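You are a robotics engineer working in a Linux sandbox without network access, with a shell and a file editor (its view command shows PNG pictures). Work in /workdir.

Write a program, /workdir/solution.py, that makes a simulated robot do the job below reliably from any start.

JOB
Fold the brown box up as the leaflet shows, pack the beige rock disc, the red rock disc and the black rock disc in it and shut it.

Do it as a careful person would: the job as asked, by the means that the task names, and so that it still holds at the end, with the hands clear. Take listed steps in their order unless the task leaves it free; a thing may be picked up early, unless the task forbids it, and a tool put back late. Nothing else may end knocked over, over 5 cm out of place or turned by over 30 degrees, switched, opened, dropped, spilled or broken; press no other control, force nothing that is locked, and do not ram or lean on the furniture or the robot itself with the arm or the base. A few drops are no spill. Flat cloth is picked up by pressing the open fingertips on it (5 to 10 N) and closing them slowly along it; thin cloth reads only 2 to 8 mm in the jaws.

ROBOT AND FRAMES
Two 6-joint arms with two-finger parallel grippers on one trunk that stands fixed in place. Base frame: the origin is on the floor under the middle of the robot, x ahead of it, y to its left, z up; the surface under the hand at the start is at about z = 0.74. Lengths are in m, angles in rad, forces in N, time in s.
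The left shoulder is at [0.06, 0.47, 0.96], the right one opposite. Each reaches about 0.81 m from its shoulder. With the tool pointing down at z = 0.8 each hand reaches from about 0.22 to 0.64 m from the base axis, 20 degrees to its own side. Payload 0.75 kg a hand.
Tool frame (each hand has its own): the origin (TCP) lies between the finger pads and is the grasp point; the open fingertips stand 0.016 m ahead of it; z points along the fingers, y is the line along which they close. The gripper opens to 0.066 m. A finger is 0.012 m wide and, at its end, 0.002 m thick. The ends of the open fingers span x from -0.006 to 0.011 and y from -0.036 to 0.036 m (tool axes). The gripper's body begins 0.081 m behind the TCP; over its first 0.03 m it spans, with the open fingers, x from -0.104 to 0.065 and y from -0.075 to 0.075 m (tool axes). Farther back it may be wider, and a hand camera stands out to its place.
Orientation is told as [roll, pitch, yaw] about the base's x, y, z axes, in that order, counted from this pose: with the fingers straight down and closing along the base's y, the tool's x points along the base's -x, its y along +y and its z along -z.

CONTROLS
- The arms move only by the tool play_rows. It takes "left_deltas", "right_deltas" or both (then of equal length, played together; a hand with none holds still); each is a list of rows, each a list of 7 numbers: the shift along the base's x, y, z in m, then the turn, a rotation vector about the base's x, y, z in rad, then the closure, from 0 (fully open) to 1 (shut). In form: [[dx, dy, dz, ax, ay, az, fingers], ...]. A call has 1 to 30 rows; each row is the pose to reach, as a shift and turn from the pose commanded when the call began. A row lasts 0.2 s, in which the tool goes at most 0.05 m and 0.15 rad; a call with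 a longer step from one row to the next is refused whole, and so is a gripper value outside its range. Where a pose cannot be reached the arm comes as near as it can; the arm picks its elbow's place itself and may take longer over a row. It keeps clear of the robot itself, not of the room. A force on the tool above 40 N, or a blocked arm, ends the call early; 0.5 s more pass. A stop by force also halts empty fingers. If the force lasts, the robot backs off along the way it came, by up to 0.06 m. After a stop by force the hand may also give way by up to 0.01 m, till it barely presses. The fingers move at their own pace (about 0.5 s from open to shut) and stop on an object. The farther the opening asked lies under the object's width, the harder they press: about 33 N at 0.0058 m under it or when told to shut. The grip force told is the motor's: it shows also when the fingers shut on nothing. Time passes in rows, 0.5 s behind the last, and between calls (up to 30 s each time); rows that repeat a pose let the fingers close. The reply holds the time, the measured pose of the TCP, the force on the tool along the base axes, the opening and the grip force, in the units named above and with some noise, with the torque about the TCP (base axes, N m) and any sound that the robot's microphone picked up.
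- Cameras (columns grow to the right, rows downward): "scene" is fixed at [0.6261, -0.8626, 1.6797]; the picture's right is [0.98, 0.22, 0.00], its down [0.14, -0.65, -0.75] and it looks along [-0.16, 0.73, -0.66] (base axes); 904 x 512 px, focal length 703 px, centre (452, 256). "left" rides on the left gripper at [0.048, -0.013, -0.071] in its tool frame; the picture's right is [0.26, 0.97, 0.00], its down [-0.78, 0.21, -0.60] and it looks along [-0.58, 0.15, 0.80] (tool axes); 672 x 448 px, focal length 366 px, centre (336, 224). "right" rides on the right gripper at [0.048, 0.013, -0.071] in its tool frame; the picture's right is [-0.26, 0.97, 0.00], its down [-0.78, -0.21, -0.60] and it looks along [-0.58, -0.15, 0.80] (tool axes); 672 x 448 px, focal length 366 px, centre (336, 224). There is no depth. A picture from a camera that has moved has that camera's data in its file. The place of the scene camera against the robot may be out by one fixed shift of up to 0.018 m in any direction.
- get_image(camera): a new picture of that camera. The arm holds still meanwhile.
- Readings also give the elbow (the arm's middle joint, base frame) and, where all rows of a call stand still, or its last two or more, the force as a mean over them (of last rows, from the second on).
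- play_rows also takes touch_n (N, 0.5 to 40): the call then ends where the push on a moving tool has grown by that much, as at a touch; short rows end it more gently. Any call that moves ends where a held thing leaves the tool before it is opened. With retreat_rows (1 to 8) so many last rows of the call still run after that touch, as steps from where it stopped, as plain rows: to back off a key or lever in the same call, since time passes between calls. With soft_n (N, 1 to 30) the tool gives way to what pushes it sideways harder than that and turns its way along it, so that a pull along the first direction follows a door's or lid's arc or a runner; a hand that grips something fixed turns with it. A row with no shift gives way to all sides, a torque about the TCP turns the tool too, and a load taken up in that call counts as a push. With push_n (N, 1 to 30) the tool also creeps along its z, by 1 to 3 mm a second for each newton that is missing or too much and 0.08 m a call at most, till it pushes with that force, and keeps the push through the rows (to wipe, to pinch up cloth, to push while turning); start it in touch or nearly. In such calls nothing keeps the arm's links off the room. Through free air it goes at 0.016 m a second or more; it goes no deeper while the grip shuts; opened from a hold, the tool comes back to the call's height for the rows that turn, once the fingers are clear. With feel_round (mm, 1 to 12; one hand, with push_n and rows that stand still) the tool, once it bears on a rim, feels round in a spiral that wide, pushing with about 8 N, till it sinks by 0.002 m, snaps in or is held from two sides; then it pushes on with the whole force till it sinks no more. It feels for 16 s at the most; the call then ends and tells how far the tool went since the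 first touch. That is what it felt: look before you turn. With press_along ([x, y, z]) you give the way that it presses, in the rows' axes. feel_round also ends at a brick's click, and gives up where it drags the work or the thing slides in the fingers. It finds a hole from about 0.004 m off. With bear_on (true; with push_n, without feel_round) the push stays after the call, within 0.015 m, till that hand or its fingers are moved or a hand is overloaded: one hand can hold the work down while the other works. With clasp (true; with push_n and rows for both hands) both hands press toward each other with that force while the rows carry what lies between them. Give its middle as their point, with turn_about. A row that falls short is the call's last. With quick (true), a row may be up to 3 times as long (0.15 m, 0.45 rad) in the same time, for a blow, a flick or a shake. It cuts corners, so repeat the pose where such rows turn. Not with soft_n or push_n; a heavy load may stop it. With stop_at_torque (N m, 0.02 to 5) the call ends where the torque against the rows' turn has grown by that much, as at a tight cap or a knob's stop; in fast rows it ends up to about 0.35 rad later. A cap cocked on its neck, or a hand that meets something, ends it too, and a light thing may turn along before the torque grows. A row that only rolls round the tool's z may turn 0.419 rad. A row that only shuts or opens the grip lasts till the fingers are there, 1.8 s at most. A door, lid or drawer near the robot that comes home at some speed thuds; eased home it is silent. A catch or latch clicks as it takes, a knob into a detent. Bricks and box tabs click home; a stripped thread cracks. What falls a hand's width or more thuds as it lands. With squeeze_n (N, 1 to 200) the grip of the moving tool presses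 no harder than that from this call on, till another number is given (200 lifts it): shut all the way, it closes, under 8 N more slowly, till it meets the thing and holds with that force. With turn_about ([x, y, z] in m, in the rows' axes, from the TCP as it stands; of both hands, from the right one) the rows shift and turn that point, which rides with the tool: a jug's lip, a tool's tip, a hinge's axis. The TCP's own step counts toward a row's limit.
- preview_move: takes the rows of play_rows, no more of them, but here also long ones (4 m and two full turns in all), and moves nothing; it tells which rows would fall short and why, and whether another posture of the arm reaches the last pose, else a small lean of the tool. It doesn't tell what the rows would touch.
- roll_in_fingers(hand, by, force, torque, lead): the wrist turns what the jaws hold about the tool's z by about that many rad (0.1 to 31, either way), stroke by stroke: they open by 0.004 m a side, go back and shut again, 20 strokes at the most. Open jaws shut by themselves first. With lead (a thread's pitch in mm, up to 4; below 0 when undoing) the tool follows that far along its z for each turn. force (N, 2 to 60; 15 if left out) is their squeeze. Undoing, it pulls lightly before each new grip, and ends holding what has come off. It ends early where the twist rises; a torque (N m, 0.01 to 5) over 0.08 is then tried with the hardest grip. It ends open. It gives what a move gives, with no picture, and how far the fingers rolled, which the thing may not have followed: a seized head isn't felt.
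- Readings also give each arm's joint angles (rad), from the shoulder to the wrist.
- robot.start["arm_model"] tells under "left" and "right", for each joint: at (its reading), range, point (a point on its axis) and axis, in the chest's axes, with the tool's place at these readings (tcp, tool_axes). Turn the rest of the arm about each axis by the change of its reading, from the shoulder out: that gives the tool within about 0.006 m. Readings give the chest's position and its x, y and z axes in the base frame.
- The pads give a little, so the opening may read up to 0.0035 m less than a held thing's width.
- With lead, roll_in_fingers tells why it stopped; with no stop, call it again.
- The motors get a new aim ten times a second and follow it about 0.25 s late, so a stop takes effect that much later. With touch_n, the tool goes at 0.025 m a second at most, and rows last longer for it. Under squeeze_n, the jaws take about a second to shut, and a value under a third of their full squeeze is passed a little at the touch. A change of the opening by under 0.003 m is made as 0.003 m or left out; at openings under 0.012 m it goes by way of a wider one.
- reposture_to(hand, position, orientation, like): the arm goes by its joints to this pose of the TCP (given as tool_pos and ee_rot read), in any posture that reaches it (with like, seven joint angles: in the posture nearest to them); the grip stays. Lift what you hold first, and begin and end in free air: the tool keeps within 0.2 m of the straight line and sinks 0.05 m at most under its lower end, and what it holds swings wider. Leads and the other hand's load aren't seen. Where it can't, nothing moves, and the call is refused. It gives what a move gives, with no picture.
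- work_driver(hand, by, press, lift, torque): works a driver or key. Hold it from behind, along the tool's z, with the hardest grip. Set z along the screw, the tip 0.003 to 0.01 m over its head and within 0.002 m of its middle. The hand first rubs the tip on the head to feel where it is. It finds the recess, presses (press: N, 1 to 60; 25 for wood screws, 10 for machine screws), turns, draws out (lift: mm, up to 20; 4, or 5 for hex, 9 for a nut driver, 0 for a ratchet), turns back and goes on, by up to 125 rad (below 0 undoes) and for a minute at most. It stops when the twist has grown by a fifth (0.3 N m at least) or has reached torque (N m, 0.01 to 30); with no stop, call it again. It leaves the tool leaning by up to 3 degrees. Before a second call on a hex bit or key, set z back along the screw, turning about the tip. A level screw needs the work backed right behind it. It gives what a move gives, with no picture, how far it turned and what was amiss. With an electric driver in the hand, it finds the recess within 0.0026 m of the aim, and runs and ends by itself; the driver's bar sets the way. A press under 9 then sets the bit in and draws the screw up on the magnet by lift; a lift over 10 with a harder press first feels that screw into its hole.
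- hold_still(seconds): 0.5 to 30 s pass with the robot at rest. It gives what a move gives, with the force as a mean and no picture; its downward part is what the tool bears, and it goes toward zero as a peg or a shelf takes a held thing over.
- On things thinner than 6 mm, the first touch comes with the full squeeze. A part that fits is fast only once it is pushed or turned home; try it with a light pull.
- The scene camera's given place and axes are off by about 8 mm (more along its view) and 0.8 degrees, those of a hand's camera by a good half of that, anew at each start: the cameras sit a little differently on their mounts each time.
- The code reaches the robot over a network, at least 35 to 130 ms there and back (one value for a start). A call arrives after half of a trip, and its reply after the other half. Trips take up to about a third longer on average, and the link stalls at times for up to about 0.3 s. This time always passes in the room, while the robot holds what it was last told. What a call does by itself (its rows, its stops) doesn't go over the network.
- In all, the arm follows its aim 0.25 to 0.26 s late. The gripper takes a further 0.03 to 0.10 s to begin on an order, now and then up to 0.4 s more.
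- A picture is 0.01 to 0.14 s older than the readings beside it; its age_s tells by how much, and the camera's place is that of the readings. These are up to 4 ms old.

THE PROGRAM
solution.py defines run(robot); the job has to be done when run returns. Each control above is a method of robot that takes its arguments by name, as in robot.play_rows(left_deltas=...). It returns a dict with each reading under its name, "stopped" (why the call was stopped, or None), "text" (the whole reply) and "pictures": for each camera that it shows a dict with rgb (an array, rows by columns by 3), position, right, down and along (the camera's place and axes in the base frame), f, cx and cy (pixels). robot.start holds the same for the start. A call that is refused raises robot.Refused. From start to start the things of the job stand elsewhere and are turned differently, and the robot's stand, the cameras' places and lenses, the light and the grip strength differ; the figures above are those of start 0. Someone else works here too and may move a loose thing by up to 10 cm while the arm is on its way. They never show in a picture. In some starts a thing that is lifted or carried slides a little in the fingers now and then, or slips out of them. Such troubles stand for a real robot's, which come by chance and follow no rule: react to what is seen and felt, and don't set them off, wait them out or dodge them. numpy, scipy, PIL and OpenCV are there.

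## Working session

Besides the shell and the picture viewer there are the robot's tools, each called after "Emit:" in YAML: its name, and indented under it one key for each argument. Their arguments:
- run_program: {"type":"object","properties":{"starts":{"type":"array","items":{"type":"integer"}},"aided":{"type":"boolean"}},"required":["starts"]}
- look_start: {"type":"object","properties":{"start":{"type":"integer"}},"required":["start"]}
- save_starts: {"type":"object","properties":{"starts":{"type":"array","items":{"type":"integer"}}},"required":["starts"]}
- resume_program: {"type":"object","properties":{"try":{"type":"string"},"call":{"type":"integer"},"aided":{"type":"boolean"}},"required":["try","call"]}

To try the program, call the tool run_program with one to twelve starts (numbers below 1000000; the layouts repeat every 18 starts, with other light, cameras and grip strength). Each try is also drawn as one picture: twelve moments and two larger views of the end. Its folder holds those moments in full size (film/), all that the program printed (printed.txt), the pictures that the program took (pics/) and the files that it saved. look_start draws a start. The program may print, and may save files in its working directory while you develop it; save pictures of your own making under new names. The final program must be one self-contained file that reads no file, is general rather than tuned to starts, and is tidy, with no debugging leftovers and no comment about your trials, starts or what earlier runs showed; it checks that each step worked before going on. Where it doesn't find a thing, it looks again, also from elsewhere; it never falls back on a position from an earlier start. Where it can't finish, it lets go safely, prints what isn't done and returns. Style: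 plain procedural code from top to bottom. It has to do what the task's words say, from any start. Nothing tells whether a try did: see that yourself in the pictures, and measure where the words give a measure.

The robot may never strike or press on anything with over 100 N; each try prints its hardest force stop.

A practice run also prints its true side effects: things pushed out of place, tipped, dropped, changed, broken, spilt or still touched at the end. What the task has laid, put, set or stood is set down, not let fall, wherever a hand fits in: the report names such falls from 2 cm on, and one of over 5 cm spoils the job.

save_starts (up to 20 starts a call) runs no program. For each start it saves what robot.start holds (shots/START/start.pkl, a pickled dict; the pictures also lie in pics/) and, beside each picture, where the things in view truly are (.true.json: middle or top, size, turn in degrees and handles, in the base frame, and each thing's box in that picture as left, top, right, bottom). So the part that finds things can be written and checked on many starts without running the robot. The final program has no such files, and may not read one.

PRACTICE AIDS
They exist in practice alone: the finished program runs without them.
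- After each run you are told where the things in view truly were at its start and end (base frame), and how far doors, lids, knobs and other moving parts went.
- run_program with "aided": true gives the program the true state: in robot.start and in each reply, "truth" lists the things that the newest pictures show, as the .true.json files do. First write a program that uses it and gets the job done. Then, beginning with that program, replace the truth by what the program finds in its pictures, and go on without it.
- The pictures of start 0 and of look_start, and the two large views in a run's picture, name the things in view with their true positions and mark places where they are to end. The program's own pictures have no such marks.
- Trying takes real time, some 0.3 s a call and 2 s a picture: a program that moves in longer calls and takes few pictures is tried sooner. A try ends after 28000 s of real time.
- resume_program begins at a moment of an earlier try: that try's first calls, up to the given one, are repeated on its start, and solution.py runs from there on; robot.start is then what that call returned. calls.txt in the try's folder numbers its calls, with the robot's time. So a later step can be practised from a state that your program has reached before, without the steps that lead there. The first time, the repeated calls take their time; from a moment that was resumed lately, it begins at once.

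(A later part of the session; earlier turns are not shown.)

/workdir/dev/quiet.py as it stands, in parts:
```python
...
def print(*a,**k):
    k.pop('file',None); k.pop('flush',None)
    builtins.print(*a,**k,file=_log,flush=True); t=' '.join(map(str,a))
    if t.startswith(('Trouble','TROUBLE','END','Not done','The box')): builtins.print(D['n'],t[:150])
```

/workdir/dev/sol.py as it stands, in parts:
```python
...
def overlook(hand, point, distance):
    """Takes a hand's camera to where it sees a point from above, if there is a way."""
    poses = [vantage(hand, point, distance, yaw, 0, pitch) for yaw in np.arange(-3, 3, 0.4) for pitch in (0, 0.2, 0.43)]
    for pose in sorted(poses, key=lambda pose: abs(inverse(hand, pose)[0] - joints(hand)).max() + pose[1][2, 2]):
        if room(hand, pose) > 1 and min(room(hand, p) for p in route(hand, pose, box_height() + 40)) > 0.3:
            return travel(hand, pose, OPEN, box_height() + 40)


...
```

Emit:
run_program:
  starts: [208,205,207,200,201,203,206,209]
  aided: true

```text
start 208: the program ran to its end; ended at 943 s after 465 calls; force stops 0; side effects: none; picture: runs/129_start208/film.png
truly, at the start (base frame, m): brown box middle [0.32, 0.101, 0.741], turned -53.0 degrees; rock disc middle [0.485, -0.111, 0.753], turned -156.0 degrees; brown box inside top [0.321, 0.102, 0.743], turned -53.0 degrees; rock disc middle [0.535, -0.174, 0.753], turned -141.0 degrees; rock disc middle [0.585, -0.236, 0.753], turned -126.0 degrees; brown box back wall middle [0.386, 0.151, 0.741], turned to -0.0 degrees (shut 90.0, open 0.0); brown box right side middle [0.391, 0.007, 0.741], turned to 0.0 degrees (shut 90.0, open 0.0); brown box front wall middle [0.253, 0.051, 0.741], turned to -0.0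 degrees (shut 90.0, open 0.0); brown box right back ear middle [0.456, 0.057, 0.741], turned to 0.0 degrees (shut 90.0, open 0.0); brown box wall top middle [0.233, 0.037, 0.741], turned to -0.0 degrees (shut 90.0, open 0.0); brown box right front ear middle [0.322, -0.044, 0.741], turned to -0.0 degrees (shut 90.0, open 0.0); brown box left side middle [0.249, 0.196, 0.741], turned to 0.0 degrees (shut 90.0, open 0.0); brown box inner wall middle [0.214, 0.022, 0.741], turned to 0.0 degrees (shut 90.0, open 0.0); brown box lid middle [0.448, 0.198, 0.741], turned to -0.0 degrees (shut 90.0, open 0.0); brown box left back ear middle [0.315, 0.245, 0.741], turned to 0.0 degrees (shut 90.0, open 0.0); brown box left front ear middle [0.18, 0.145, 0.741], turned to -0.0 degrees (shut 90.0, open 0.0)
truly, at the end (base frame, m): brown box inside top [0.32, 0.098, 0.743], turned -24.0 degrees; brown box back wall middle [0.345, 0.154, 0.763], turned to 87.3 degrees (shut 90.0, open 0.0); brown box left lid wing middle [0.237, 0.138, 0.765], turned to 88.9 degrees (shut 90.0, open 0.0); brown box lid middle [0.322, 0.103, 0.781], turned to 96.0 degrees (shut 90.0, open 0.0); brown box left side middle [0.232, 0.135, 0.763], turned to 91.5 degrees (shut 90.0, open 0.0); disc tray middle [0.535, -0.174, 0.744], turned -141.0 degrees; brown box wall top middle [0.296, 0.043, 0.784], turned to 93.8 degrees (shut 90.0, open 0.0); brown box right lid wing middle [0.406, 0.064, 0.765], turned to 88.0 degrees (shut 90.0, open 0.0); brown box right side middle [0.408, 0.057, 0.763], turned to 90.0 degrees (shut 90.0, open 0.0); brown box lid flap middle [0.299, 0.05, 0.761], turned to 83.4 degrees (shut 90.0, open 0.0); brown box inner wall middle [0.297, 0.046, 0.763], turned to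 85.2 degrees (shut 90.0, open 0.0)
truly, parts that move: brown box back wall turns from 90 (shut) to 0 (open) degrees: -0 at the start, -0.8 to 87.4 on the way, 87.3 at the end; brown box right side turns from 90 (shut) to 0 (open) degrees: 0 at the start, 0 to 156.1 on the way, 90 at the end; brown box front wall turns from 90 (shut) to 0 (open) degrees: -0 at the start, -2 to 90.6 on the way, 89.3 at the end; brown box right back ear turns from 90 (shut) to 0 (open) degrees: 0 at the start, -55.6 to 150.7 on the way, 89.4 at the end; brown box wall top turns from 90 (shut) to 0 (open) degrees: -0 at the start, -0.2 to 98.8 on the way, 93.8 at the end; brown box right front ear turns from 90 (shut) to 0 (open) degrees: -0 at the start, -55.2 to 142.5 on the way, 89.5 at the end; brown box left side turns from 90 (shut) to 0 (open) degrees: 0 at the start, 0 to 155.2 on the way, 91.5 at the end; brown box inner wall turns from 90 (shut) to 0 (open) degrees: 0 at the start, 0 to 108.5 on the way, 85.2 at the end
465 The box is folded, packed and shut.
465 END calls 465 t 943.3

start 205: the program ran to its end; ended at 872 s after 416 calls; force stops 0; side effects: none; picture: runs/129_start205/film.png
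truly, at the start (base frame, m): brown box middle [0.37, 0.091, 0.741], turned -44.0 degrees; rock disc middle [0.583, -0.309, 0.753], turned 33.0 degrees; brown box inside top [0.371, 0.093, 0.743], turned -44.0 degrees; rock disc middle [0.523, -0.256, 0.753], turned 48.0 degrees; rock disc middle [0.463, -0.203, 0.753], turned 63.0 degrees; brown box front wall middle [0.312, 0.032, 0.741], turned to -0.0 degrees (shut 90.0, open 0.0); brown box wall top middle [0.295, 0.014, 0.741], turned to -0.0 degrees (shut 90.0, open 0.0); brown box inner wall middle [0.278, -0.004, 0.741], turned to 0.0 degrees (shut 90.0, open 0.0); brown box back wall middle [0.428, 0.151, 0.741], turned to -0.0 degrees (shut 90.0, open 0.0); brown box left side middle [0.285, 0.174, 0.741], turned to 0.0 degrees (shut 90.0, open 0.0); brown box left front ear middle [0.226, 0.112, 0.741], turned to -0.0 degrees (shut 90.0, open 0.0); brown box right side middle [0.455, 0.009, 0.741], turned to 0.0 degrees (shut 90.0, open 0.0); brown box right front ear middle [0.395, -0.052, 0.741], turned to -0.0 degrees (shut 90.0, open 0.0); brown box left back ear middle [0.342, 0.233, 0.741], turned to 0.0 degrees (shut 90.0, open 0.0); brown box right back ear middle [0.512, 0.069, 0.741], turned to 0.0 degrees (shut 90.0, open 0.0); brown box lid middle [0.482, 0.207, 0.741], turned to -0.0 degrees (shut 90.0, open 0.0)
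truly, at the end (base frame, m): brown box middle [0.332, 0.067, 0.741], turned -24.0 degrees; brown box inside top [0.332, 0.069, 0.743], turned -24.0 degrees; disc tray middle [0.523, -0.256, 0.744], turned 48.0 degrees; brown box back wall middle [0.357, 0.124, 0.763], turned to 87.2 degrees (shut 90.0, open 0.0); brown box left lid wing middle [0.25, 0.11, 0.766], turned to 90.5 degrees (shut 90.0, open 0.0); brown box left side middle [0.244, 0.107, 0.763], turned to 91.0 degrees (shut 90.0, open 0.0); brown box lid middle [0.334, 0.073, 0.782], turned to 95.3 degrees (shut 90.0, open 0.0)
truly, parts that move: brown box front wall turns from 90 (shut) to 0 (open) degrees: -0 at the start, -1.9 to 90.8 on the way, 89.3 at the end; brown box wall top turns from 90 (shut) to 0 (open) degrees: -0 at the start, -0.2 to 98.6 on the way, 92.4 at the end; brown box inner wall turns from 90 (shut) to 0 (open) degrees: 0 at the start, 0 to 109.2 on the way, 86.6 at the end; brown box back wall turns from 90 (shut) to 0 (open) degrees: -0 at the start, -0.3 to 90.6 on the way, 87.2 at the end; brown box left side turns from 90 (shut) to 0 (open) degrees: 0 at the start, 0 to 152.6 on the way, 91 at the end; brown box left front ear turns from 90 (shut) to 0 (open) degrees: -0 at the start, -44.7 to 148.8 on the way, 89.6 at the end; brown box right side turns from 90 (shut) to 0 (open) degrees: 0 at the start, 0 to 156.4 on the way, 89.7 at the end; brown box right front ear turns from 90 (shut) to 0 (open) degrees: -0 at the start, -56.3 to 140.2 on the way, 89.6 at the end
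416 The box is folded, packed and shut.
416 END calls 416 t 871.6

start 207: the program ran to its end; ended at 940 s after 463 calls; force stops 0; side effects: none; picture: runs/129_start207/film.png
truly, at the start (base frame, m): brown box middle [0.294, 0.091, 0.741], turned -36.0 degrees; rock disc middle [0.619, -0.18, 0.753], turned 59.0 degrees; brown box inside top [0.295, 0.093, 0.743], turned -36.0 degrees; rock disc middle [0.542, -0.157, 0.753], turned 74.0 degrees; rock disc middle [0.465, -0.135, 0.753], turned 89.0 degrees; brown box back wall middle [0.343, 0.159, 0.741], turned to -0.0 degrees (shut 90.0, open 0.0); brown box lid middle [0.389, 0.222, 0.741], turned to -0.0 degrees (shut 90.0, open 0.0); brown box right back ear middle [0.438, 0.089, 0.741], turned to 0.0 degrees (shut 90.0, open 0.0); brown box left back ear middle [0.247, 0.228, 0.741], turned to 0.0 degrees (shut 90.0, open 0.0); brown box right side middle [0.389, 0.022, 0.741], turned to 0.0 degrees (shut 90.0, open 0.0); brown box left side middle [0.198, 0.161, 0.741], turned to 0.0 degrees (shut 90.0, open 0.0); brown box front wall middle [0.245, 0.024, 0.741], turned to -0.0 degrees (shut 90.0, open 0.0); brown box right lid wing middle [0.477, 0.16, 0.741], turned to 0.0 degrees (shut 90.0, open 0.0); brown box left lid wing middle [0.303, 0.287, 0.741], turned to 0.0 degrees (shut 90.0, open 0.0); brown box wall top middle [0.23, 0.004, 0.741], turned to -0.0 degrees (shut 90.0, open 0.0); brown box lid flap middle [0.432, 0.281, 0.741], turned to 0.0 degrees (shut 90.0, open 0.0)
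truly, at the end (base frame, m): brown box middle [0.323, 0.1, 0.741], turned -24.0 degrees; brown box inside top [0.323, 0.101, 0.743], turned -24.0 degrees; brown box back wall middle [0.348, 0.157, 0.763], turned to 87.3 degrees (shut 90.0, open 0.0); brown box left lid wing middle [0.241, 0.142, 0.766], turned to 91.9 degrees (shut 90.0, open 0.0); brown box lid middle [0.326, 0.106, 0.781], turned to 95.8 degrees (shut 90.0, open 0.0); brown box left side middle [0.235, 0.139, 0.763], turned to 90.6 degrees (shut 90.0, open 0.0); brown box wall top middle [0.299, 0.046, 0.784], turned to 92.7 degrees (shut 90.0, open 0.0); brown box right lid wing middle [0.409, 0.067, 0.766], turned to 89.3 degrees (shut 90.0, open 0.0); brown box left front ear middle [0.236, 0.075, 0.763], turned to 89.6 degrees (shut 90.0, open 0.0); disc tray middle [0.542, -0.157, 0.744], turned 74.0 degrees; brown box right side middle [0.411, 0.06, 0.763], turned to 89.8 degrees (shut 90.0, open 0.0); brown box lid flap middle [0.302, 0.054, 0.761], turned to 83.6 degrees (shut 90.0, open 0.0); brown box inner wall middle [0.3, 0.05, 0.763], turned to 86.3 degrees (shut 90.0, open 0.0); brown box front wall middle [0.297, 0.043, 0.763], turned to 89.3 degrees (shut 90.0, open 0.0)
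truly, parts that move: brown box back wall turns from 90 (shut) to 0 (open) degrees: -0 at the start, -0.7 to 87.6 on the way, 87.3 at the end; brown box lid turns from 90 (shut) to 0 (open) degrees: -0 at the start, -0 to 95.8 on the way, 95.8 at the end; brown box right back ear turns from 90 (shut) to 0 (open) degrees: 0 at the start, -62.5 to 151.4 on the way, 89.3 at the end; brown box left back ear turns from 90 (shut) to 0 (open) degrees: 0 at the start, -47 to 150.4 on the way, 89.4 at the end; brown box right side turns from 90 (shut) to 0 (open) degrees: 0 at the start, 0 to 158.2 on the way, 89.8 at the end; brown box left side turns from 90 (shut) to 0 (open) degrees: 0 at the start, 0 to 153.1 on the way, 90.6 at the end; brown box front wall turns from 90 (shut) to 0 (open) degrees: -0 at the start, -1.3 to 91 on the way, 89.3 at the end; brown box right lid wing turns from 90 (shut) to 0 (open) degrees: 0 at the start, 0 to 118 on the way, 89.3 at the end
463 The box is folded, packed and shut.
463 END calls 463 t 939.7

start 200: the program ran to its end; ended at 953 s after 467 calls; force stops 0; side effects: none; picture: runs/129_start200/film.png
truly, at the start (base frame, m): brown box middle [0.321, 0.18, 0.741], turned -48.0 degrees; rock disc middle [0.471, -0.029, 0.753], turned -138.0 degrees; brown box inside top [0.323, 0.181, 0.743], turned -48.0 degrees; rock disc middle [0.539, -0.072, 0.753], turned -123.0 degrees; rock disc middle [0.606, -0.115, 0.753], turned -108.0 degrees; brown box lid flap middle [0.496, 0.337, 0.741], turned to 0.0 degrees (shut 90.0, open 0.0); brown box lid middle [0.441, 0.288, 0.741], turned to -0.0 degrees (shut 90.0, open 0.0); brown box left lid wing middle [0.371, 0.37, 0.741], turned to 0.0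 degrees (shut 90.0, open 0.0); brown box back wall middle [0.383, 0.236, 0.741], turned to -0.0 degrees (shut 90.0, open 0.0); brown box right lid wing middle [0.515, 0.209, 0.741], turned to 0.0 degrees (shut 90.0, open 0.0); brown box left back ear middle [0.304, 0.323, 0.741], turned to 0.0 degrees (shut 90.0, open 0.0); disc box leaflet middle [0.706, 0.441, 0.873], turned -49.0 degrees; brown box right back ear middle [0.462, 0.147, 0.741], turned to 0.0 degrees (shut 90.0, open 0.0); brown box right front ear middle [0.337, 0.035, 0.741], turned to -0.0 degrees (shut 90.0, open 0.0); brown box left side middle [0.242, 0.268, 0.741], turned to 0.0 degrees (shut 90.0, open 0.0); brown box right side middle [0.401, 0.092, 0.741], turned to 0.0 degrees (shut 90.0, open 0.0)
truly, at the end (base frame, m): brown box inside top [0.321, 0.1, 0.743], turned -23.0 degrees; brown box back wall middle [0.345, 0.156, 0.763], turned to 87.2 degrees (shut 90.0, open 0.0); brown box left lid wing middle [0.238, 0.139, 0.766], turned to 89.6 degrees (shut 90.0, open 0.0); brown box lid middle [0.323, 0.105, 0.782], turned to 95.0 degrees (shut 90.0, open 0.0); brown box left side middle [0.232, 0.136, 0.763], turned to 91.7 degrees (shut 90.0, open 0.0); brown box wall top middle [0.297, 0.044, 0.784], turned to 93.0 degrees (shut 90.0, open 0.0); brown box right lid wing middle [0.407, 0.066, 0.766], turned to 89.7 degrees (shut 90.0, open 0.0); brown box lid flap middle [0.301, 0.052, 0.763], turned to 84.5 degrees (shut 90.0, open 0.0); brown box right side middle [0.409, 0.06, 0.763], turned to 89.7 degrees (shut 90.0, open 0.0); brown box inner wall middle [0.299, 0.048, 0.763], turned to 86.1 degrees (shut 90.0, open 0.0); disc box leaflet middle [0.706, 0.441, 0.873], turned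 -49.0 degrees; brown box front wall middle [0.296, 0.041, 0.763], turned to 89.3 degrees (shut 90.0, open 0.0)
truly, parts that move: brown box lid flap turns from 90 (shut) to 0 (open) degrees: 0 at the start, -17 to 109.9 on the way, 84.5 at the end; brown box lid turns from 90 (shut) to 0 (open) degrees: -0 at the start, -0.2 to 95 on the way, 95 at the end; brown box left lid wing turns from 90 (shut) to 0 (open) degrees: 0 at the start, -1.1 to 163.6 on the way, 89.6 at the end; brown box back wall turns from 90 (shut) to 0 (open) degrees: -0 at the start, -0.3 to 89.4 on the way, 87.2 at the end; brown box right lid wing turns from 90 (shut) to 0 (open) degrees: 0 at the start, -0.5 to 118.6 on the way, 89.7 at the end; brown box left back ear turns from 90 (shut) to 0 (open) degrees: 0 at the start, -50.3 to 167.2 on the way, 89.4 at the end; brown box right back ear turns from 90 (shut) to 0 (open) degrees: 0 at the start, -43.2 to 152.6 on the way, 89.3 at the end; brown box right front ear turns from 90 (shut) to 0 (open) degrees: -0 at the start, -42.7 to 146.4 on the way, 89.6 at the end
467 The box is folded, packed and shut.
467 END calls 467 t 953.3

start 201: the program ran to its end; ended at 904 s after 437 calls; force stops 0; side effects: none; picture: runs/129_start201/film.png
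truly, at the start (base frame, m): brown box middle [0.357, 0.063, 0.741], turned -37.0 degrees; rock disc middle [0.443, -0.185, 0.753], turned -135.0 degrees; brown box inside top [0.358, 0.064, 0.743], turned -37.0 degrees; rock disc middle [0.512, -0.225, 0.753], turned -120.0 degrees; rock disc middle [0.582, -0.265, 0.753], turned -105.0 degrees; disc tray middle [0.512, -0.225, 0.744], turned -120.0 degrees; brown box right front ear middle [0.4, -0.076, 0.741], turned to -0.0 degrees (shut 90.0, open 0.0); brown box left side middle [0.263, 0.134, 0.741], turned to 0.0 degrees (shut 90.0, open 0.0); brown box left front ear middle [0.211, 0.066, 0.741], turned to -0.0 degrees (shut 90.0, open 0.0); brown box front wall middle [0.307, -0.004, 0.741], turned to -0.0 degrees (shut 90.0, open 0.0); brown box wall top middle [0.292, -0.024, 0.741], turned to -0.0 degrees (shut 90.0, open 0.0); brown box inner wall middle [0.277, -0.043, 0.741], turned to 0.0 degrees (shut 90.0, open 0.0); brown box right side middle [0.451, -0.008, 0.741], turned to 0.0 degrees (shut 90.0, open 0.0); brown box left back ear middle [0.313, 0.2, 0.741], turned to 0.0 degrees (shut 90.0, open 0.0); brown box back wall middle [0.407, 0.129, 0.741], turned to -0.0 degrees (shut 90.0, open 0.0); brown box left lid wing middle [0.37, 0.259, 0.741], turned to 0.0 degrees (shut 90.0, open 0.0)
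truly, at the end (base frame, m): brown box middle [0.32, 0.094, 0.741], turned -26.0 degrees; brown box inside top [0.32, 0.095, 0.743], turned -26.0 degrees; brown box back wall middle [0.347, 0.15, 0.763], turned to 87.2 degrees (shut 90.0, open 0.0); disc box leaflet middle [0.651, 0.398, 0.873], turned -46.0 degrees; brown box left lid wing middle [0.238, 0.138, 0.766], turned to 88.0 degrees (shut 90.0, open 0.0); brown box lid middle [0.323, 0.1, 0.782], turned to 95.4 degrees (shut 90.0, open 0.0); brown box left side middle [0.233, 0.135, 0.763], turned to 91.1 degrees (shut 90.0, open 0.0); disc tray middle [0.512, -0.225, 0.744], turned -120.0 degrees; brown box wall top middle [0.294, 0.041, 0.784], turned to 93.9 degrees (shut 90.0, open 0.0); brown box right lid wing middle [0.405, 0.059, 0.766], turned to 89.5 degrees (shut 90.0, open 0.0); brown box left front ear middle [0.232, 0.071, 0.762], turned to 89.6 degrees (shut 90.0, open 0.0); brown box lid flap middle [0.298, 0.048, 0.762], turned to 84.1 degrees (shut 90.0, open 0.0); brown box right side middle [0.407, 0.052, 0.763], turned to 89.8 degrees (shut 90.0, open 0.0); brown box inner wall middle [0.296, 0.044, 0.763], turned to 85.2 degrees (shut 90.0, open 0.0); brown box front wall middle [0.293, 0.038, 0.763], turned to 89.3 degrees (shut 90.0, open 0.0)
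truly, parts that move: brown box right front ear turns from 90 (shut) to 0 (open) degrees: -0 at the start, -45.9 to 142.7 on the way, 89.5 at the end; brown box left side turns from 90 (shut) to 0 (open) degrees: 0 at the start, 0 to 151 on the way, 91.1 at the end; brown box left front ear turns from 90 (shut) to 0 (open) degrees: -0 at the start, -38.7 to 150.9 on the way, 89.6 at the end; brown box front wall turns from 90 (shut) to 0 (open) degrees: -0 at the start, -2.5 to 90.6 on the way, 89.3 at the end; brown box wall top turns from 90 (shut) to 0 (open) degrees: -0 at the start, -0.2 to 98.8 on the way, 93.9 at the end; brown box inner wall turns from 90 (shut) to 0 (open) degrees: 0 at the start, 0 to 106.9 on the way, 85.2 at the end; brown box right side turns from 90 (shut) to 0 (open) degrees: 0 at the start, 0 to 153.3 on the way, 89.8 at the end; brown box left back ear turns from 90 (shut) to 0 (open) degrees: 0 at the start, -39.3 to 153.2 on the way, 89.4 at the end
437 The box is folded, packed and shut.
437 END calls 437 t 904.2

start 203: the program ran to its end; ended at 991 s after 488 calls; force stops 0; side effects: none; picture: runs/129_start203/film.png
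truly, at the start (base frame, m): brown box middle [0.335, 0.1, 0.741], turned -54.0 degrees; rock disc middle [0.61, -0.196, 0.753], turned 49.0 degrees; brown box inside top [0.337, 0.101, 0.743], turned -54.0 degrees; rock disc middle [0.539, -0.161, 0.753], turned 64.0 degrees; rock disc middle [0.467, -0.126, 0.753], turned 79.0 degrees; brown box back wall middle [0.402, 0.149, 0.741], turned to -0.0 degrees (shut 90.0, open 0.0); brown box front wall middle [0.268, 0.05, 0.741], turned to -0.0 degrees (shut 90.0, open 0.0); brown box right side middle [0.405, 0.005, 0.741], turned to 0.0 degrees (shut 90.0, open 0.0); brown box wall top middle [0.248, 0.036, 0.741], turned to -0.0 degrees (shut 90.0, open 0.0); brown box left side middle [0.265, 0.195, 0.741], turned to 0.0 degrees (shut 90.0, open 0.0); brown box right back ear middle [0.472, 0.054, 0.741], turned to 0.0 degrees (shut 90.0, open 0.0); brown box inner wall middle [0.229, 0.021, 0.741], turned to 0.0 degrees (shut 90.0, open 0.0); brown box right front ear middle [0.337, -0.046, 0.741], turned to -0.0 degrees (shut 90.0, open 0.0); brown box left back ear middle [0.332, 0.244, 0.741], turned to 0.0 degrees (shut 90.0, open 0.0); brown box left front ear middle [0.197, 0.144, 0.741], turned to -0.0 degrees (shut 90.0, open 0.0); brown box lid middle [0.465, 0.195, 0.741], turned to -0.0 degrees (shut 90.0, open 0.0)
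truly, at the end (base frame, m): brown box middle [0.318, 0.095, 0.741], turned -24.0 degrees; brown box inside top [0.318, 0.096, 0.743], turned -24.0 degrees; brown box back wall middle [0.343, 0.152, 0.763], turned to 87.2 degrees (shut 90.0, open 0.0); brown box left lid wing middle [0.236, 0.137, 0.766], turned to 89.1 degrees (shut 90.0, open 0.0); brown box lid middle [0.321, 0.101, 0.782], turned to 95.3 degrees (shut 90.0, open 0.0); brown box left side middle [0.23, 0.135, 0.763], turned to 90.6 degrees (shut 90.0, open 0.0); disc box leaflet middle [0.67, 0.406, 0.873], turned -43.0 degrees; brown box wall top middle [0.293, 0.041, 0.785], turned to 90.6 degrees (shut 90.0, open 0.0); brown box right lid wing middle [0.403, 0.062, 0.766], turned to 90.3 degrees (shut 90.0, open 0.0); brown box left front ear middle [0.231, 0.07, 0.763], turned to 89.6 degrees (shut 90.0, open 0.0); brown box right side middle [0.406, 0.055, 0.763], turned to 89.7 degrees (shut 90.0, open 0.0); brown box lid flap middle [0.297, 0.049, 0.762], turned to 84.2 degrees (shut 90.0, open 0.0); disc tray middle [0.539, -0.161, 0.744], turned 64.0 degrees; brown box inner wall middle [0.295, 0.045, 0.763], turned to 88.5 degrees (shut 90.0, open 0.0); brown box front wall middle [0.292, 0.038, 0.763], turned to 89.3 degrees (shut 90.0, open 0.0)
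truly, parts that move: brown box back wall turns from 90 (shut) to 0 (open) degrees: -0 at the start, -0.3 to 88.3 on the way, 87.2 at the end; brown box front wall turns from 90 (shut) to 0 (open) degrees: -0 at the start, -2.4 to 90.7 on the way, 89.3 at the end; brown box right side turns from 90 (shut) to 0 (open) degrees: 0 at the start, 0 to 154.8 on the way, 89.7 at the end; brown box wall top turns from 90 (shut) to 0 (open) degrees: -0 at the start, -0.2 to 98.4 on the way, 90.6 at the end; brown box left side turns from 90 (shut) to 0 (open) degrees: 0 at the start, 0 to 150.7 on the way, 90.6 at the end; brown box right back ear turns from 90 (shut) to 0 (open) degrees: 0 at the start, -51.1 to 150.1 on the way, 89.3 at the end; brown box inner wall turns from 90 (shut) to 0 (open) degrees: 0 at the start, 0 to 109 on the way, 88.5 at the end; brown box right front ear turns from 90 (shut) to 0 (open) degrees: -0 at the start, -50.7 to 138.3 on the way, 89.5 at the end
488 The box is folded, packed and shut.
488 END calls 488 t 991.4

start 206: the program ran to its end; ended at 933 s after 459 calls; force stops 0; side effects: none; picture: runs/129_start206/film.png
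truly, at the start (base frame, m): brown box middle [0.325, 0.159, 0.741], turned -45.0 degrees; rock disc middle [0.553, -0.154, 0.753], turned 27.0 degrees; brown box inside top [0.326, 0.16, 0.743], turned -45.0 degrees; rock disc middle [0.499, -0.094, 0.753], turned 42.0 degrees; rock disc middle [0.446, -0.035, 0.753], turned 57.0 degrees; brown box right front ear middle [0.348, 0.015, 0.741], turned to -0.0 degrees (shut 90.0, open 0.0); disc tray middle [0.499, -0.094, 0.744], turned 42.0 degrees; brown box right side middle [0.408, 0.075, 0.741], turned to 0.0 degrees (shut 90.0, open 0.0); brown box inner wall middle [0.231, 0.066, 0.741], turned to 0.0 degrees (shut 90.0, open 0.0); brown box wall top middle [0.248, 0.083, 0.741], turned to -0.0 degrees (shut 90.0, open 0.0); brown box front wall middle [0.266, 0.1, 0.741], turned to -0.0 degrees (shut 90.0, open 0.0); brown box back wall middle [0.384, 0.218, 0.741], turned to -0.0 degrees (shut 90.0, open 0.0); brown box left back ear middle [0.3, 0.301, 0.741], turned to 0.0 degrees (shut 90.0, open 0.0); brown box lid middle [0.439, 0.273, 0.741], turned to -0.0 degrees (shut 90.0, open 0.0); brown box left side middle [0.242, 0.243, 0.741], turned to 0.0 degrees (shut 90.0, open 0.0); brown box left lid wing middle [0.365, 0.351, 0.741], turned to 0.0 degrees (shut 90.0, open 0.0)
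truly, at the end (base frame, m): brown box middle [0.323, 0.097, 0.741], turned -26.0 degrees; brown box inside top [0.324, 0.099, 0.743], turned -26.0 degrees; brown box back wall middle [0.351, 0.153, 0.763], turned to 87.2 degrees (shut 90.0, open 0.0); brown box left lid wing middle [0.243, 0.142, 0.766], turned to 90.1 degrees (shut 90.0, open 0.0); brown box lid middle [0.326, 0.103, 0.782], turned to 95.4 degrees (shut 90.0, open 0.0); brown box left side middle [0.237, 0.139, 0.763], turned to 90.3 degrees (shut 90.0, open 0.0); disc box leaflet middle [0.635, 0.493, 0.873], turned -45.0 degrees; brown box wall top middle [0.298, 0.044, 0.784], turned to 93.0 degrees (shut 90.0, open 0.0); brown box left front ear middle [0.235, 0.075, 0.763], turned to 89.6 degrees (shut 90.0, open 0.0); brown box right lid wing middle [0.408, 0.062, 0.766], turned to 89.5 degrees (shut 90.0, open 0.0); brown box lid flap middle [0.301, 0.052, 0.762], turned to 84.0 degrees (shut 90.0, open 0.0); brown box right side middle [0.41, 0.055, 0.763], turned to 89.7 degrees (shut 90.0, open 0.0); brown box inner wall middle [0.299, 0.048, 0.763], turned to 86.0 degrees (shut 90.0, open 0.0); brown box front wall middle [0.296, 0.041, 0.763], turned to 89.3 degrees (shut 90.0, open 0.0)
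truly, parts that move: brown box right front ear turns from 90 (shut) to 0 (open) degrees: -0 at the start, -38.5 to 140 on the way, 89.5 at the end; brown box right side turns from 90 (shut) to 0 (open) degrees: 0 at the start, 0 to 151.2 on the way, 89.7 at the end; brown box inner wall turns from 90 (shut) to 0 (open) degrees: 0 at the start, 0 to 108.4 on the way, 86 at the end; brown box wall top turns from 90 (shut) to 0 (open) degrees: -0 at the start, -0.2 to 96.7 on the way, 93 at the end; brown box front wall turns from 90 (shut) to 0 (open) degrees: -0 at the start, -2.2 to 90.9 on the way, 89.3 at the end; brown box back wall turns from 90 (shut) to 0 (open) degrees: -0 at the start, -0.4 to 89.4 on the way, 87.2 at the end; brown box left back ear turns from 90 (shut) to 0 (open) degrees: 0 at the start, -51.1 to 152.3 on the way, 89.4 at the end; brown box lid turns from 90 (shut) to 0 (open) degrees: -0 at the start, -0.6 to 95.4 on the way, 95.4 at the end
459 The box is folded, packed and shut.
459 END calls 459 t 932.5

start 209: the program ran to its end; ended at 938 s after 447 calls; force stops 0; side effects: none; picture: runs/129_start209/film.png
truly, at the start (base frame, m): brown box middle [0.364, 0.066, 0.741], turned -52.0 degrees; rock disc middle [0.675, -0.242, 0.753], turned 28.0 degrees; brown box inside top [0.366, 0.067, 0.743], turned -52.0 degrees; rock disc middle [0.62, -0.184, 0.753], turned 43.0 degrees; rock disc middle [0.565, -0.126, 0.753], turned 58.0 degrees; brown box front wall middle [0.298, 0.015, 0.741], turned to -0.0 degrees (shut 90.0, open 0.0); brown box left side middle [0.292, 0.159, 0.741], turned to 0.0 degrees (shut 90.0, open 0.0); brown box back wall middle [0.43, 0.117, 0.741], turned to -0.0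 degrees (shut 90.0, open 0.0); brown box wall top middle [0.279, 0.0, 0.741], turned to -0.0 degrees (shut 90.0, open 0.0); brown box left back ear middle [0.357, 0.21, 0.741], turned to 0.0 degrees (shut 90.0, open 0.0); brown box inner wall middle [0.259, -0.015, 0.741], turned to 0.0 degrees (shut 90.0, open 0.0); brown box right side middle [0.437, -0.027, 0.741], turned to 0.0 degrees (shut 90.0, open 0.0); brown box right front ear middle [0.369, -0.08, 0.741], turned to -0.0 degrees (shut 90.0, open 0.0); brown box lid middle [0.492, 0.165, 0.741], turned to -0.0 degrees (shut 90.0, open 0.0); brown box right back ear middle [0.502, 0.023, 0.741], turned to 0.0 degrees (shut 90.0, open 0.0); brown box left lid wing middle [0.428, 0.252, 0.741], turned to 0.0 degrees (shut 90.0, open 0.0)
truly, at the end (base frame, m): brown box inside top [0.323, 0.106, 0.743], turned -24.0 degrees; brown box back wall middle [0.348, 0.162, 0.763], turned to 87.2 degrees (shut 90.0, open 0.0); brown box left lid wing middle [0.24, 0.147, 0.766], turned to 89.2 degrees (shut 90.0, open 0.0); brown box lid middle [0.325, 0.111, 0.782], turned to 95.4 degrees (shut 90.0, open 0.0); brown box left side middle [0.234, 0.144, 0.763], turned to 91.2 degrees (shut 90.0, open 0.0); disc box leaflet middle [0.672, 0.391, 0.873], turned -51.0 degrees; brown box wall top middle [0.298, 0.051, 0.785], turned to 90.6 degrees (shut 90.0, open 0.0); brown box right lid wing middle [0.408, 0.072, 0.766], turned to 90.9 degrees (shut 90.0, open 0.0); brown box lid flap middle [0.301, 0.059, 0.762], turned to 84.1 degrees (shut 90.0, open 0.0); brown box right side middle [0.41, 0.065, 0.763], turned to 89.7 degrees (shut 90.0, open 0.0); brown box inner wall middle [0.299, 0.055, 0.763], turned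 to 88.5 degrees (shut 90.0, open 0.0); brown box front wall middle [0.297, 0.048, 0.763], turned to 89.3 degrees (shut 90.0, open 0.0)
truly, parts that move: brown box front wall turns from 90 (shut) to 0 (open) degrees: -0 at the start, -5.7 to 90.7 on the way, 89.3 at the end; brown box left side turns from 90 (shut) to 0 (open) degrees: 0 at the start, 0 to 161.2 on the way, 91.2 at the end; brown box back wall turns from 90 (shut) to 0 (open) degrees: -0 at the start, -0.3 to 88.8 on the way, 87.2 at the end; brown box wall top turns from 90 (shut) to 0 (open) degrees: -0 at the start, -2.1 to 98.6 on the way, 90.6 at the end; brown box left back ear turns from 90 (shut) to 0 (open) degrees: 0 at the start, -74.6 to 149.4 on the way, 89.4 at the end; brown box inner wall turns from 90 (shut) to 0 (open) degrees: 0 at the start, -1.5 to 108.1 on the way, 88.5 at the end; brown box right side turns from 90 (shut) to 0 (open) degrees: 0 at the start, 0 to 154.8 on the way, 89.7 at the end; brown box right front ear turns from 90 (shut) to 0 (open) degrees: -0 at the start, -50.8 to 142.4 on the way, 89.5 at the end
447 The box is folded, packed and shut.
447 END calls 447 t 938.4
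```

```bash
cd /workdir; for d in runs/127_* runs/129_*; do echo "== $d bites $(grep -c bite_side $d/log.txt) creases $(grep -c crease_side $d/log.txt) rolls $(grep -c roll_ear $d/log.txt) tucks $(grep -c tuck_ear $d/log.txt) wings $(grep -c '_wing(' $d/log.txt) flaps $(grep -c roll_flap $d/log.txt) discs $(grep -c pack_disc $d/log.txt) overlooks $(grep -c "overlook('left'" $d/log.txt)"; python3 - $d <<'EOF'
import re,sys
prev=''
for l in open(sys.argv[1]+'/log.txt'):
    m=re.search(r'look moved \[([^\]]*)\]',l)
    if m:
        v=[abs(float(x)) for x in m.group(1).split()]
        if max(v[:2])>14 or v[2]>6: print('   ',prev.strip()[:60],'|',l.strip()[:70])
    elif re.match(r'\d+ t=',l) and 'overlook' not in l: prev=l
    if '>>' in l and 'left the tool' not in l and 'click' not in l: print('   ',prev.strip()[:60],'|',l.strip()[:160])
    if '>>' in l and 'pack_disc' in prev: print('   ',prev.strip()[:60],'|',l.strip()[:160])
EOF
done
```

```text
== runs/127_start202 bites 9 creases 2 rolls 4 tucks 3 wings 3 flaps 1 discs 4 overlooks 2
== runs/127_start204 bites 8 creases 2 rolls 4 tucks 2 wings 3 flaps 1 discs 28 overlooks 2
== runs/127_start210 bites 10 creases 2 rolls 4 tucks 2 wings 3 flaps 1 discs 3 overlooks 2
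== runs/127_start214 bites 7 creases 2 rolls 4 tucks 3 wings 3 flaps 1 discs 3 overlooks 2
== runs/127_start215 bites 8 creases 2 rolls 4 tucks 3 wings 3 flaps 1 discs 4 overlooks 3
== runs/129_start200 bites 9 creases 2 rolls 4 tucks 3 wings 3 flaps 1 discs 3 overlooks 3
== runs/129_start201 bites 8 creases 2 rolls 4 tucks 2 wings 3 flaps 1 discs 4 overlooks 2
== runs/129_start203 bites 10 creases 2 rolls 4 tucks 3 wings 3 flaps 1 discs 3 overlooks 2
== runs/129_start205 bites 8 creases 2 rolls 4 tucks 2 wings 3 flaps 1 discs 3 overlooks 3
== runs/129_start206 bites 8 creases 2 rolls 4 tucks 2 wings 3 flaps 1 discs 3 overlooks 4
== runs/129_start207 bites 9 creases 2 rolls 4 tucks 2 wings 3 flaps 1 discs 3 overlooks 2
== runs/129_start208 bites 9 creases 2 rolls 4 tucks 3 wings 3 flaps 1 discs 3 overlooks 2
== runs/129_start209 bites 9 creases 2 rolls 4 tucks 2 wings 3 flaps 1 discs 3 overlooks 4
```

View /workdir/runs/129_start209/film.png

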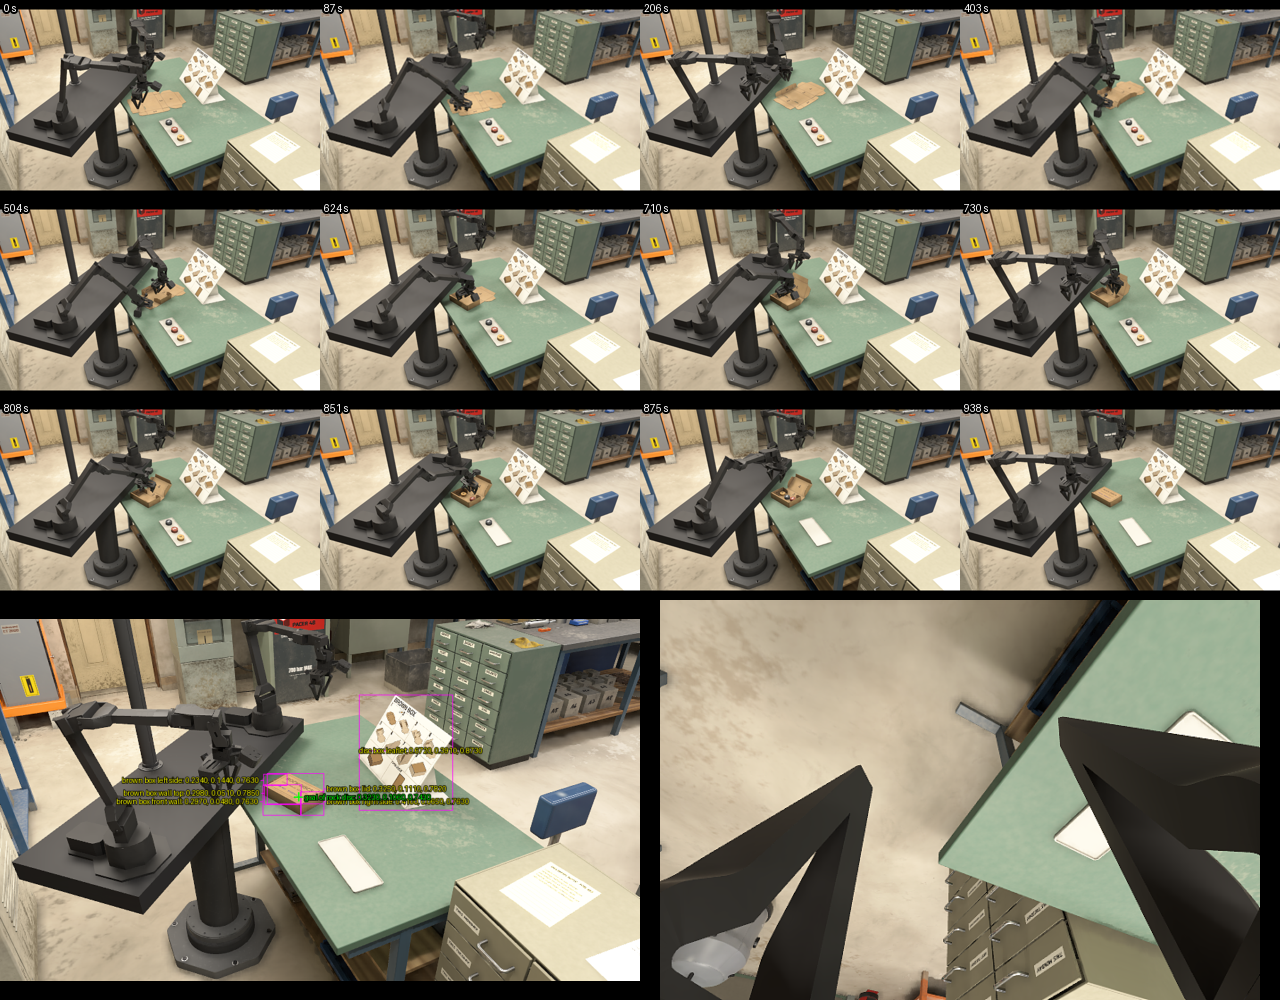

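```bash
cd /workdir; for d in 127_start202 127_start215 129_start201; do echo "== $d"; sed -n '/ pack()/,/ shut()/p' runs/$d/log.txt | grep -v " None$" | sed 's/array//g' | cut -c1-130 | head -22; done
```

```text
== 127_start202
385 t=797 pack()
      spot beige scene (([ 498.7, -154.5,  744. ]), ([ 272.2, -146.8,    4. ]), ([3.7, 1.5]))
      spot red scene (([554.7, -97.8, 744. ]), ([297.9, -71.3,   4. ]), ([2.7, 1.2]))
      spot black scene (([612. , -42.4, 744. ]), ([325.4,   3.5,   4. ]), ([4. , 0.6]))
386 t=797 pack_disc('beige',)
      spot beige right (([ 500.4, -153.2,  744. ]), ([ 273.2, -144.8,    4. ]), ([5.4, 2.8]))
      grip right 40.5 [ 1.5 -0.4  0.3]
    394 look moved [-0.1 -0.1  0. ] err [3.5 0.9 0. ]  cpu 0.4
      spot red scene (([554.7, -97.8, 744. ]), ([297.9, -71.2,   4. ]), ([2.7, 1.2]))
      spot black scene (([612. , -42.4, 744. ]), ([325.4,   3.6,   4. ]), ([4. , 0.6]))
398 t=815 overlook('right', [0.317, 0.096, 0.74], 0.3)
400 t=818 overlook('right', [0.5, -0.1, 0.74], 0.3)
      spot red right (([556., -97., 744.]), ([298.8, -70. ,   4. ]), ([4., 2.]))
      spot black right (([612., -41., 744.]), ([324.8,   4.8,   4. ]), ([4., 2.]))
402 t=821 overlook('right', [0.35, -0.1, 0.74], 0.3)
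404 t=823 overlook('right', [0.55, 0.1, 0.74], 0.3)
      spot red scene (([554.7, -97.8, 744. ]), ([298. , -71.3,   4. ]), ([2.7, 1.2]))
      spot black scene (([612.2, -42.2, 744. ]), ([325.6,   3.8,   4. ]), ([4.2, 0.8]))
406 t=823 pack_disc('red',)
      spot red right (([556.3, -96.6, 744. ]), ([298.9, -69.5,   4. ]), ([4.3, 2.4]))
      grip right 40.3 [1.2 1.4 2.2]
    414 look moved [-1.2  0.2 -0.4] err [3.5 1.2 0.2]  cpu 0.4
== 127_start215
384 t=802 pack()
      spot beige scene (([ 495. , -154.4,  744. ]), ([ 271.1, -142.2,    4. ]), ([0. , 1.6]))
      spot red scene (([551.8, -97.7, 744. ]), ([296.7, -66.1,   4. ]), ([-0.2,  1.3]))
      spot black scene (([608.2, -42.7, 744. ]), ([322.7,   8.4,   4. ]), ([0.2, 0.3]))
385 t=802 pack_disc('beige',)
      spot beige right (([ 496. , -153.4,  744. ]), ([ 271.6, -140.8,    4. ]), ([1. , 2.6]))
      grip right 40.7 [ 2.   0.4 -1.4]
    393 look moved [-0.1  0.1 -0.1] err [-0.   2.6 -0.1]  cpu 0.4
      spot red scene (([551.8, -97.7, 744. ]), ([296.9, -65.7,   4. ]), ([-0.2,  1.3]))
      spot black scene (([608.4, -43. , 744. ]), ([323.1,   8.6,   4. ]), ([0.4, 0. ]))
397 t=820 overlook('right', [0.316, 0.094, 0.74], 0.3)
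      spot beige right (([277.2, 135.6, 744. ]), ([-53. ,  20.3,   4. ]), ([-0.8,  1.6]))
      spot red scene (([551.8, -97.7, 744. ]), ([296.9, -65.7,   4. ]), ([-0.2,  1.3]))
      spot black scene (([608.3, -42.2, 744. ]), ([322.6,   9.2,   4. ]), ([0.3, 0.8]))
400 t=823 pack_disc('red',)
      spot red right (([551.6, -96.8, 744. ]), ([296.3, -64.9,   4. ]), ([-0.4,  2.2]))
      grip right 40.3 [-0.   0.5  1.7]
    408 look moved [-2.5  0.7 -0.3] err [ 0.1  2.3 -0. ]  cpu 0.4
      spot black scene (([608.3, -42.2, 744. ]), ([325.1,  11.6,   4. ]), ([0.3, 0.8]))
412 t=841 overlook('right', [0.313, 0.094, 0.74], 0.3)
      spot red right (([365.1,  92.4, 744. ]), ([47.3, 21.6,  4. ]), ([2.1, 1.4]))
      spot black scene (([608., -43., 744.]), ([325.2,  10.8,   4. ]), ([0., 0.]))
== 129_start201
360 t=765 pack()
      spot beige scene (([ 444.7, -182.9,  744. ]), ([ 236. , -190.8,    4. ]), ([1.7, 2.1]))
      spot red scene (([ 514.4, -221. ,  744. ]), ([ 315.3, -195. ,    4. ]), ([2.4, 4. ]))
      spot black scene (([ 584.2, -260.2,  744. ]), ([ 395.2, -200.3,    4. ]), ([2.3, 4.8]))
361 t=765 pack_disc('beige', 0.055)
      spot beige right (([ 441., -183.,  744.]), ([ 232.7, -192.5,    4. ]), ([-2.,  2.]))
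      grip right 40.3 [ 0.1  0.4 -0.2]
    369 look moved [-0.   0.1 -0.1] err [-3.   1.1  0.9]  cpu 0.5
      spot red scene (([ 514.8, -221.2,  744. ]), ([ 316.1, -194.6,    4. ]), ([2.8, 3.8]))
      spot black scene (([ 584.7, -260.2,  744. ]), ([ 396. , -199.5,    4. ]), ([2.7, 4.8]))
373 t=784 overlook('right', [0.314, 0.091, 0.74], 0.3)
374 t=784 overlook('right', [0.5, -0.1, 0.74], 0.3)
375 t=784 overlook('right', [0.35, -0.1, 0.74], 0.3)
376 t=784 overlook('right', [0.55, 0.1, 0.74], 0.3)
      spot red scene (([ 514.8, -221.2,  744. ]), ([ 316.1, -194.6,    4. ]), ([2.8, 3.8]))
      spot black scene (([ 584.2, -260.2,  744. ]), ([ 395.6, -199.7,    4. ]), ([2.3, 4.8]))
378 t=784 pack_disc('red', 0.055)
      spot red scene (([ 458.8, -190.5,  744. ]), ([ 252.4, -191.2,    4. ]), ([1.8, 3.5]))
      spot black scene (([ 585.4, -260. ,  744. ]), ([ 396.6, -199. ,    4. ]), ([3.4, 5. ]))
382 t=794 pack_disc('red', 0.055)
      spot red right (([ 456., -191.,  744.]), ([ 250. , -192.8,    4. ]), ([-1.,  3.]))
      grip right 40.3 [1.2 1.2 0.9]
```

```bash
cd /workdir; for d in 127_start202 127_start215; do echo "== $d"; sed -n '/ pack()/,/ shut()/p' runs/$d/log.txt | grep -v " None$" | sed 's/array//g' | cut -c1-130 | tail -n +23; done; for d in runs/127_* runs/129_*; do echo $d $(sed -n '/ pack()/,/ shut()/p' $d/log.txt | grep "overlook('right'" | awk '{print $2}' | tr '\n' ' '); done; ls runs/127_start202/pics | grep right | grep png | tr '\n' ' '
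```

```text
== 127_start202
      spot black scene (([612., -42., 744.]), ([326.4,   6.5,   4. ]), ([4., 1.]))
418 t=841 overlook('right', [0.316, 0.096, 0.74], 0.3)
      spot beige right (([279.8, 134.2, 744. ]), ([-49.5,  18. ,   4. ]), ([2.8, 0.3]))
      spot red right (([367.7,  93.7, 744. ]), ([47.3, 20.4,  4. ]), ([3.7, 1.7]))
      spot black scene (([612., -42., 744.]), ([326.4,   6.5,   4. ]), ([4., 1.]))
421 t=844 pack_disc('black',)
      spot black scene (([612., -42., 744.]), ([326.4,   6.5,   4. ]), ([4., 1.]))
425 t=853 pack_disc('black',)
      spot black right (([615.9, -39.4, 744. ]), ([328.7,  10.5,   4. ]), ([7.9, 3.6]))
      grip right 40.1 [-0.5  1.6  4.2]
    433 look moved [-0.1 -0.1  0. ] err [3.4 1.1 0.2]  cpu 0.5
437 t=871 overlook('right', [0.316, 0.096, 0.74], 0.3)
      spot red right (([370.,  93., 744.]), ([49.7, 20.9,  4. ]), ([3., 1.]))
      spot black right (([319.5, 103.9, 744. ]), ([-0.5,  8.4,  4. ]), ([3.5, 0.9]))
    441 look moved [-0.1  0.4  0. ] err [3.5 0.9 0.1]  cpu 0.4
441 t=874 shut()
== 127_start215
414 t=841 pack_disc('black',)
      spot black scene (([608.3, -42.2, 744. ]), ([325.1,  11.6,   4. ]), ([0.3, 0.8]))
418 t=849 pack_disc('black',)
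      spot black right (([610.3, -40.1, 744. ]), ([326. ,  14.4,   4. ]), ([2.3, 2.9]))
      grip right 40.3 [0.2 3.1 4.4]
    426 look moved [-0.2  0.2 -0.1] err [-0.1  2.5 -0.1]  cpu 0.5
430 t=868 overlook('right', [0.313, 0.095, 0.74], 0.3)
      spot beige right (([275.2, 137.6, 744. ]), ([-53.1,  21.1,   4. ]), ([-1.8,  2.6]))
      spot red right (([365.,  91., 744.]), ([48.1, 20.4,  4. ]), ([0., 2.]))
      spot black right (([315.2, 103.2, 744. ]), ([-1.8,  8.7,  4. ]), ([-0.8,  2.2]))
    434 look moved [-0.1  0.5  0.1] err [-0.1  2.4  0. ]  cpu 0.5
434 t=871 shut()
runs/127_start202 t=815 t=818 t=821 t=823 t=841 t=871
runs/127_start204 t=1079 t=1100 t=1123
runs/127_start210 t=834 t=854 t=876
runs/127_start214 t=784 t=804 t=824
runs/127_start215 t=820 t=841 t=868
runs/129_start200 t=845 t=866 t=885
runs/129_start201 t=784 t=784 t=784 t=784 t=812 t=835
runs/129_start203 t=881 t=902 t=921
runs/129_start205 t=762 t=784 t=804
runs/129_start206 t=826 t=847 t=865
runs/129_start207 t=827 t=849 t=871
runs/129_start208 t=804 t=826 t=848
runs/129_start209 t=829 t=851 t=873
000_right.png 032_right.png 035_right.png 037_right.png 039_right.png 042_right.png 044_right.png 046_right.png 423_right.png 435_right.png 437_right.png 439_right.png 440_right.png 443_right.png 455_right.png 458_right.png 462_right.png 474_right.png 
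```

```bash
cd /workdir; python3 - <<'EOF'
import cv2,numpy as np
ims=[cv2.resize(cv2.imread('runs/127_start202/pics/%s.png'%n),None,fx=0.7,fy=0.7) for n in ('435_right','455_right','474_right')]
cv2.imwrite('v.png',np.hstack(ims))
EOF
```

```text
(no output)
```

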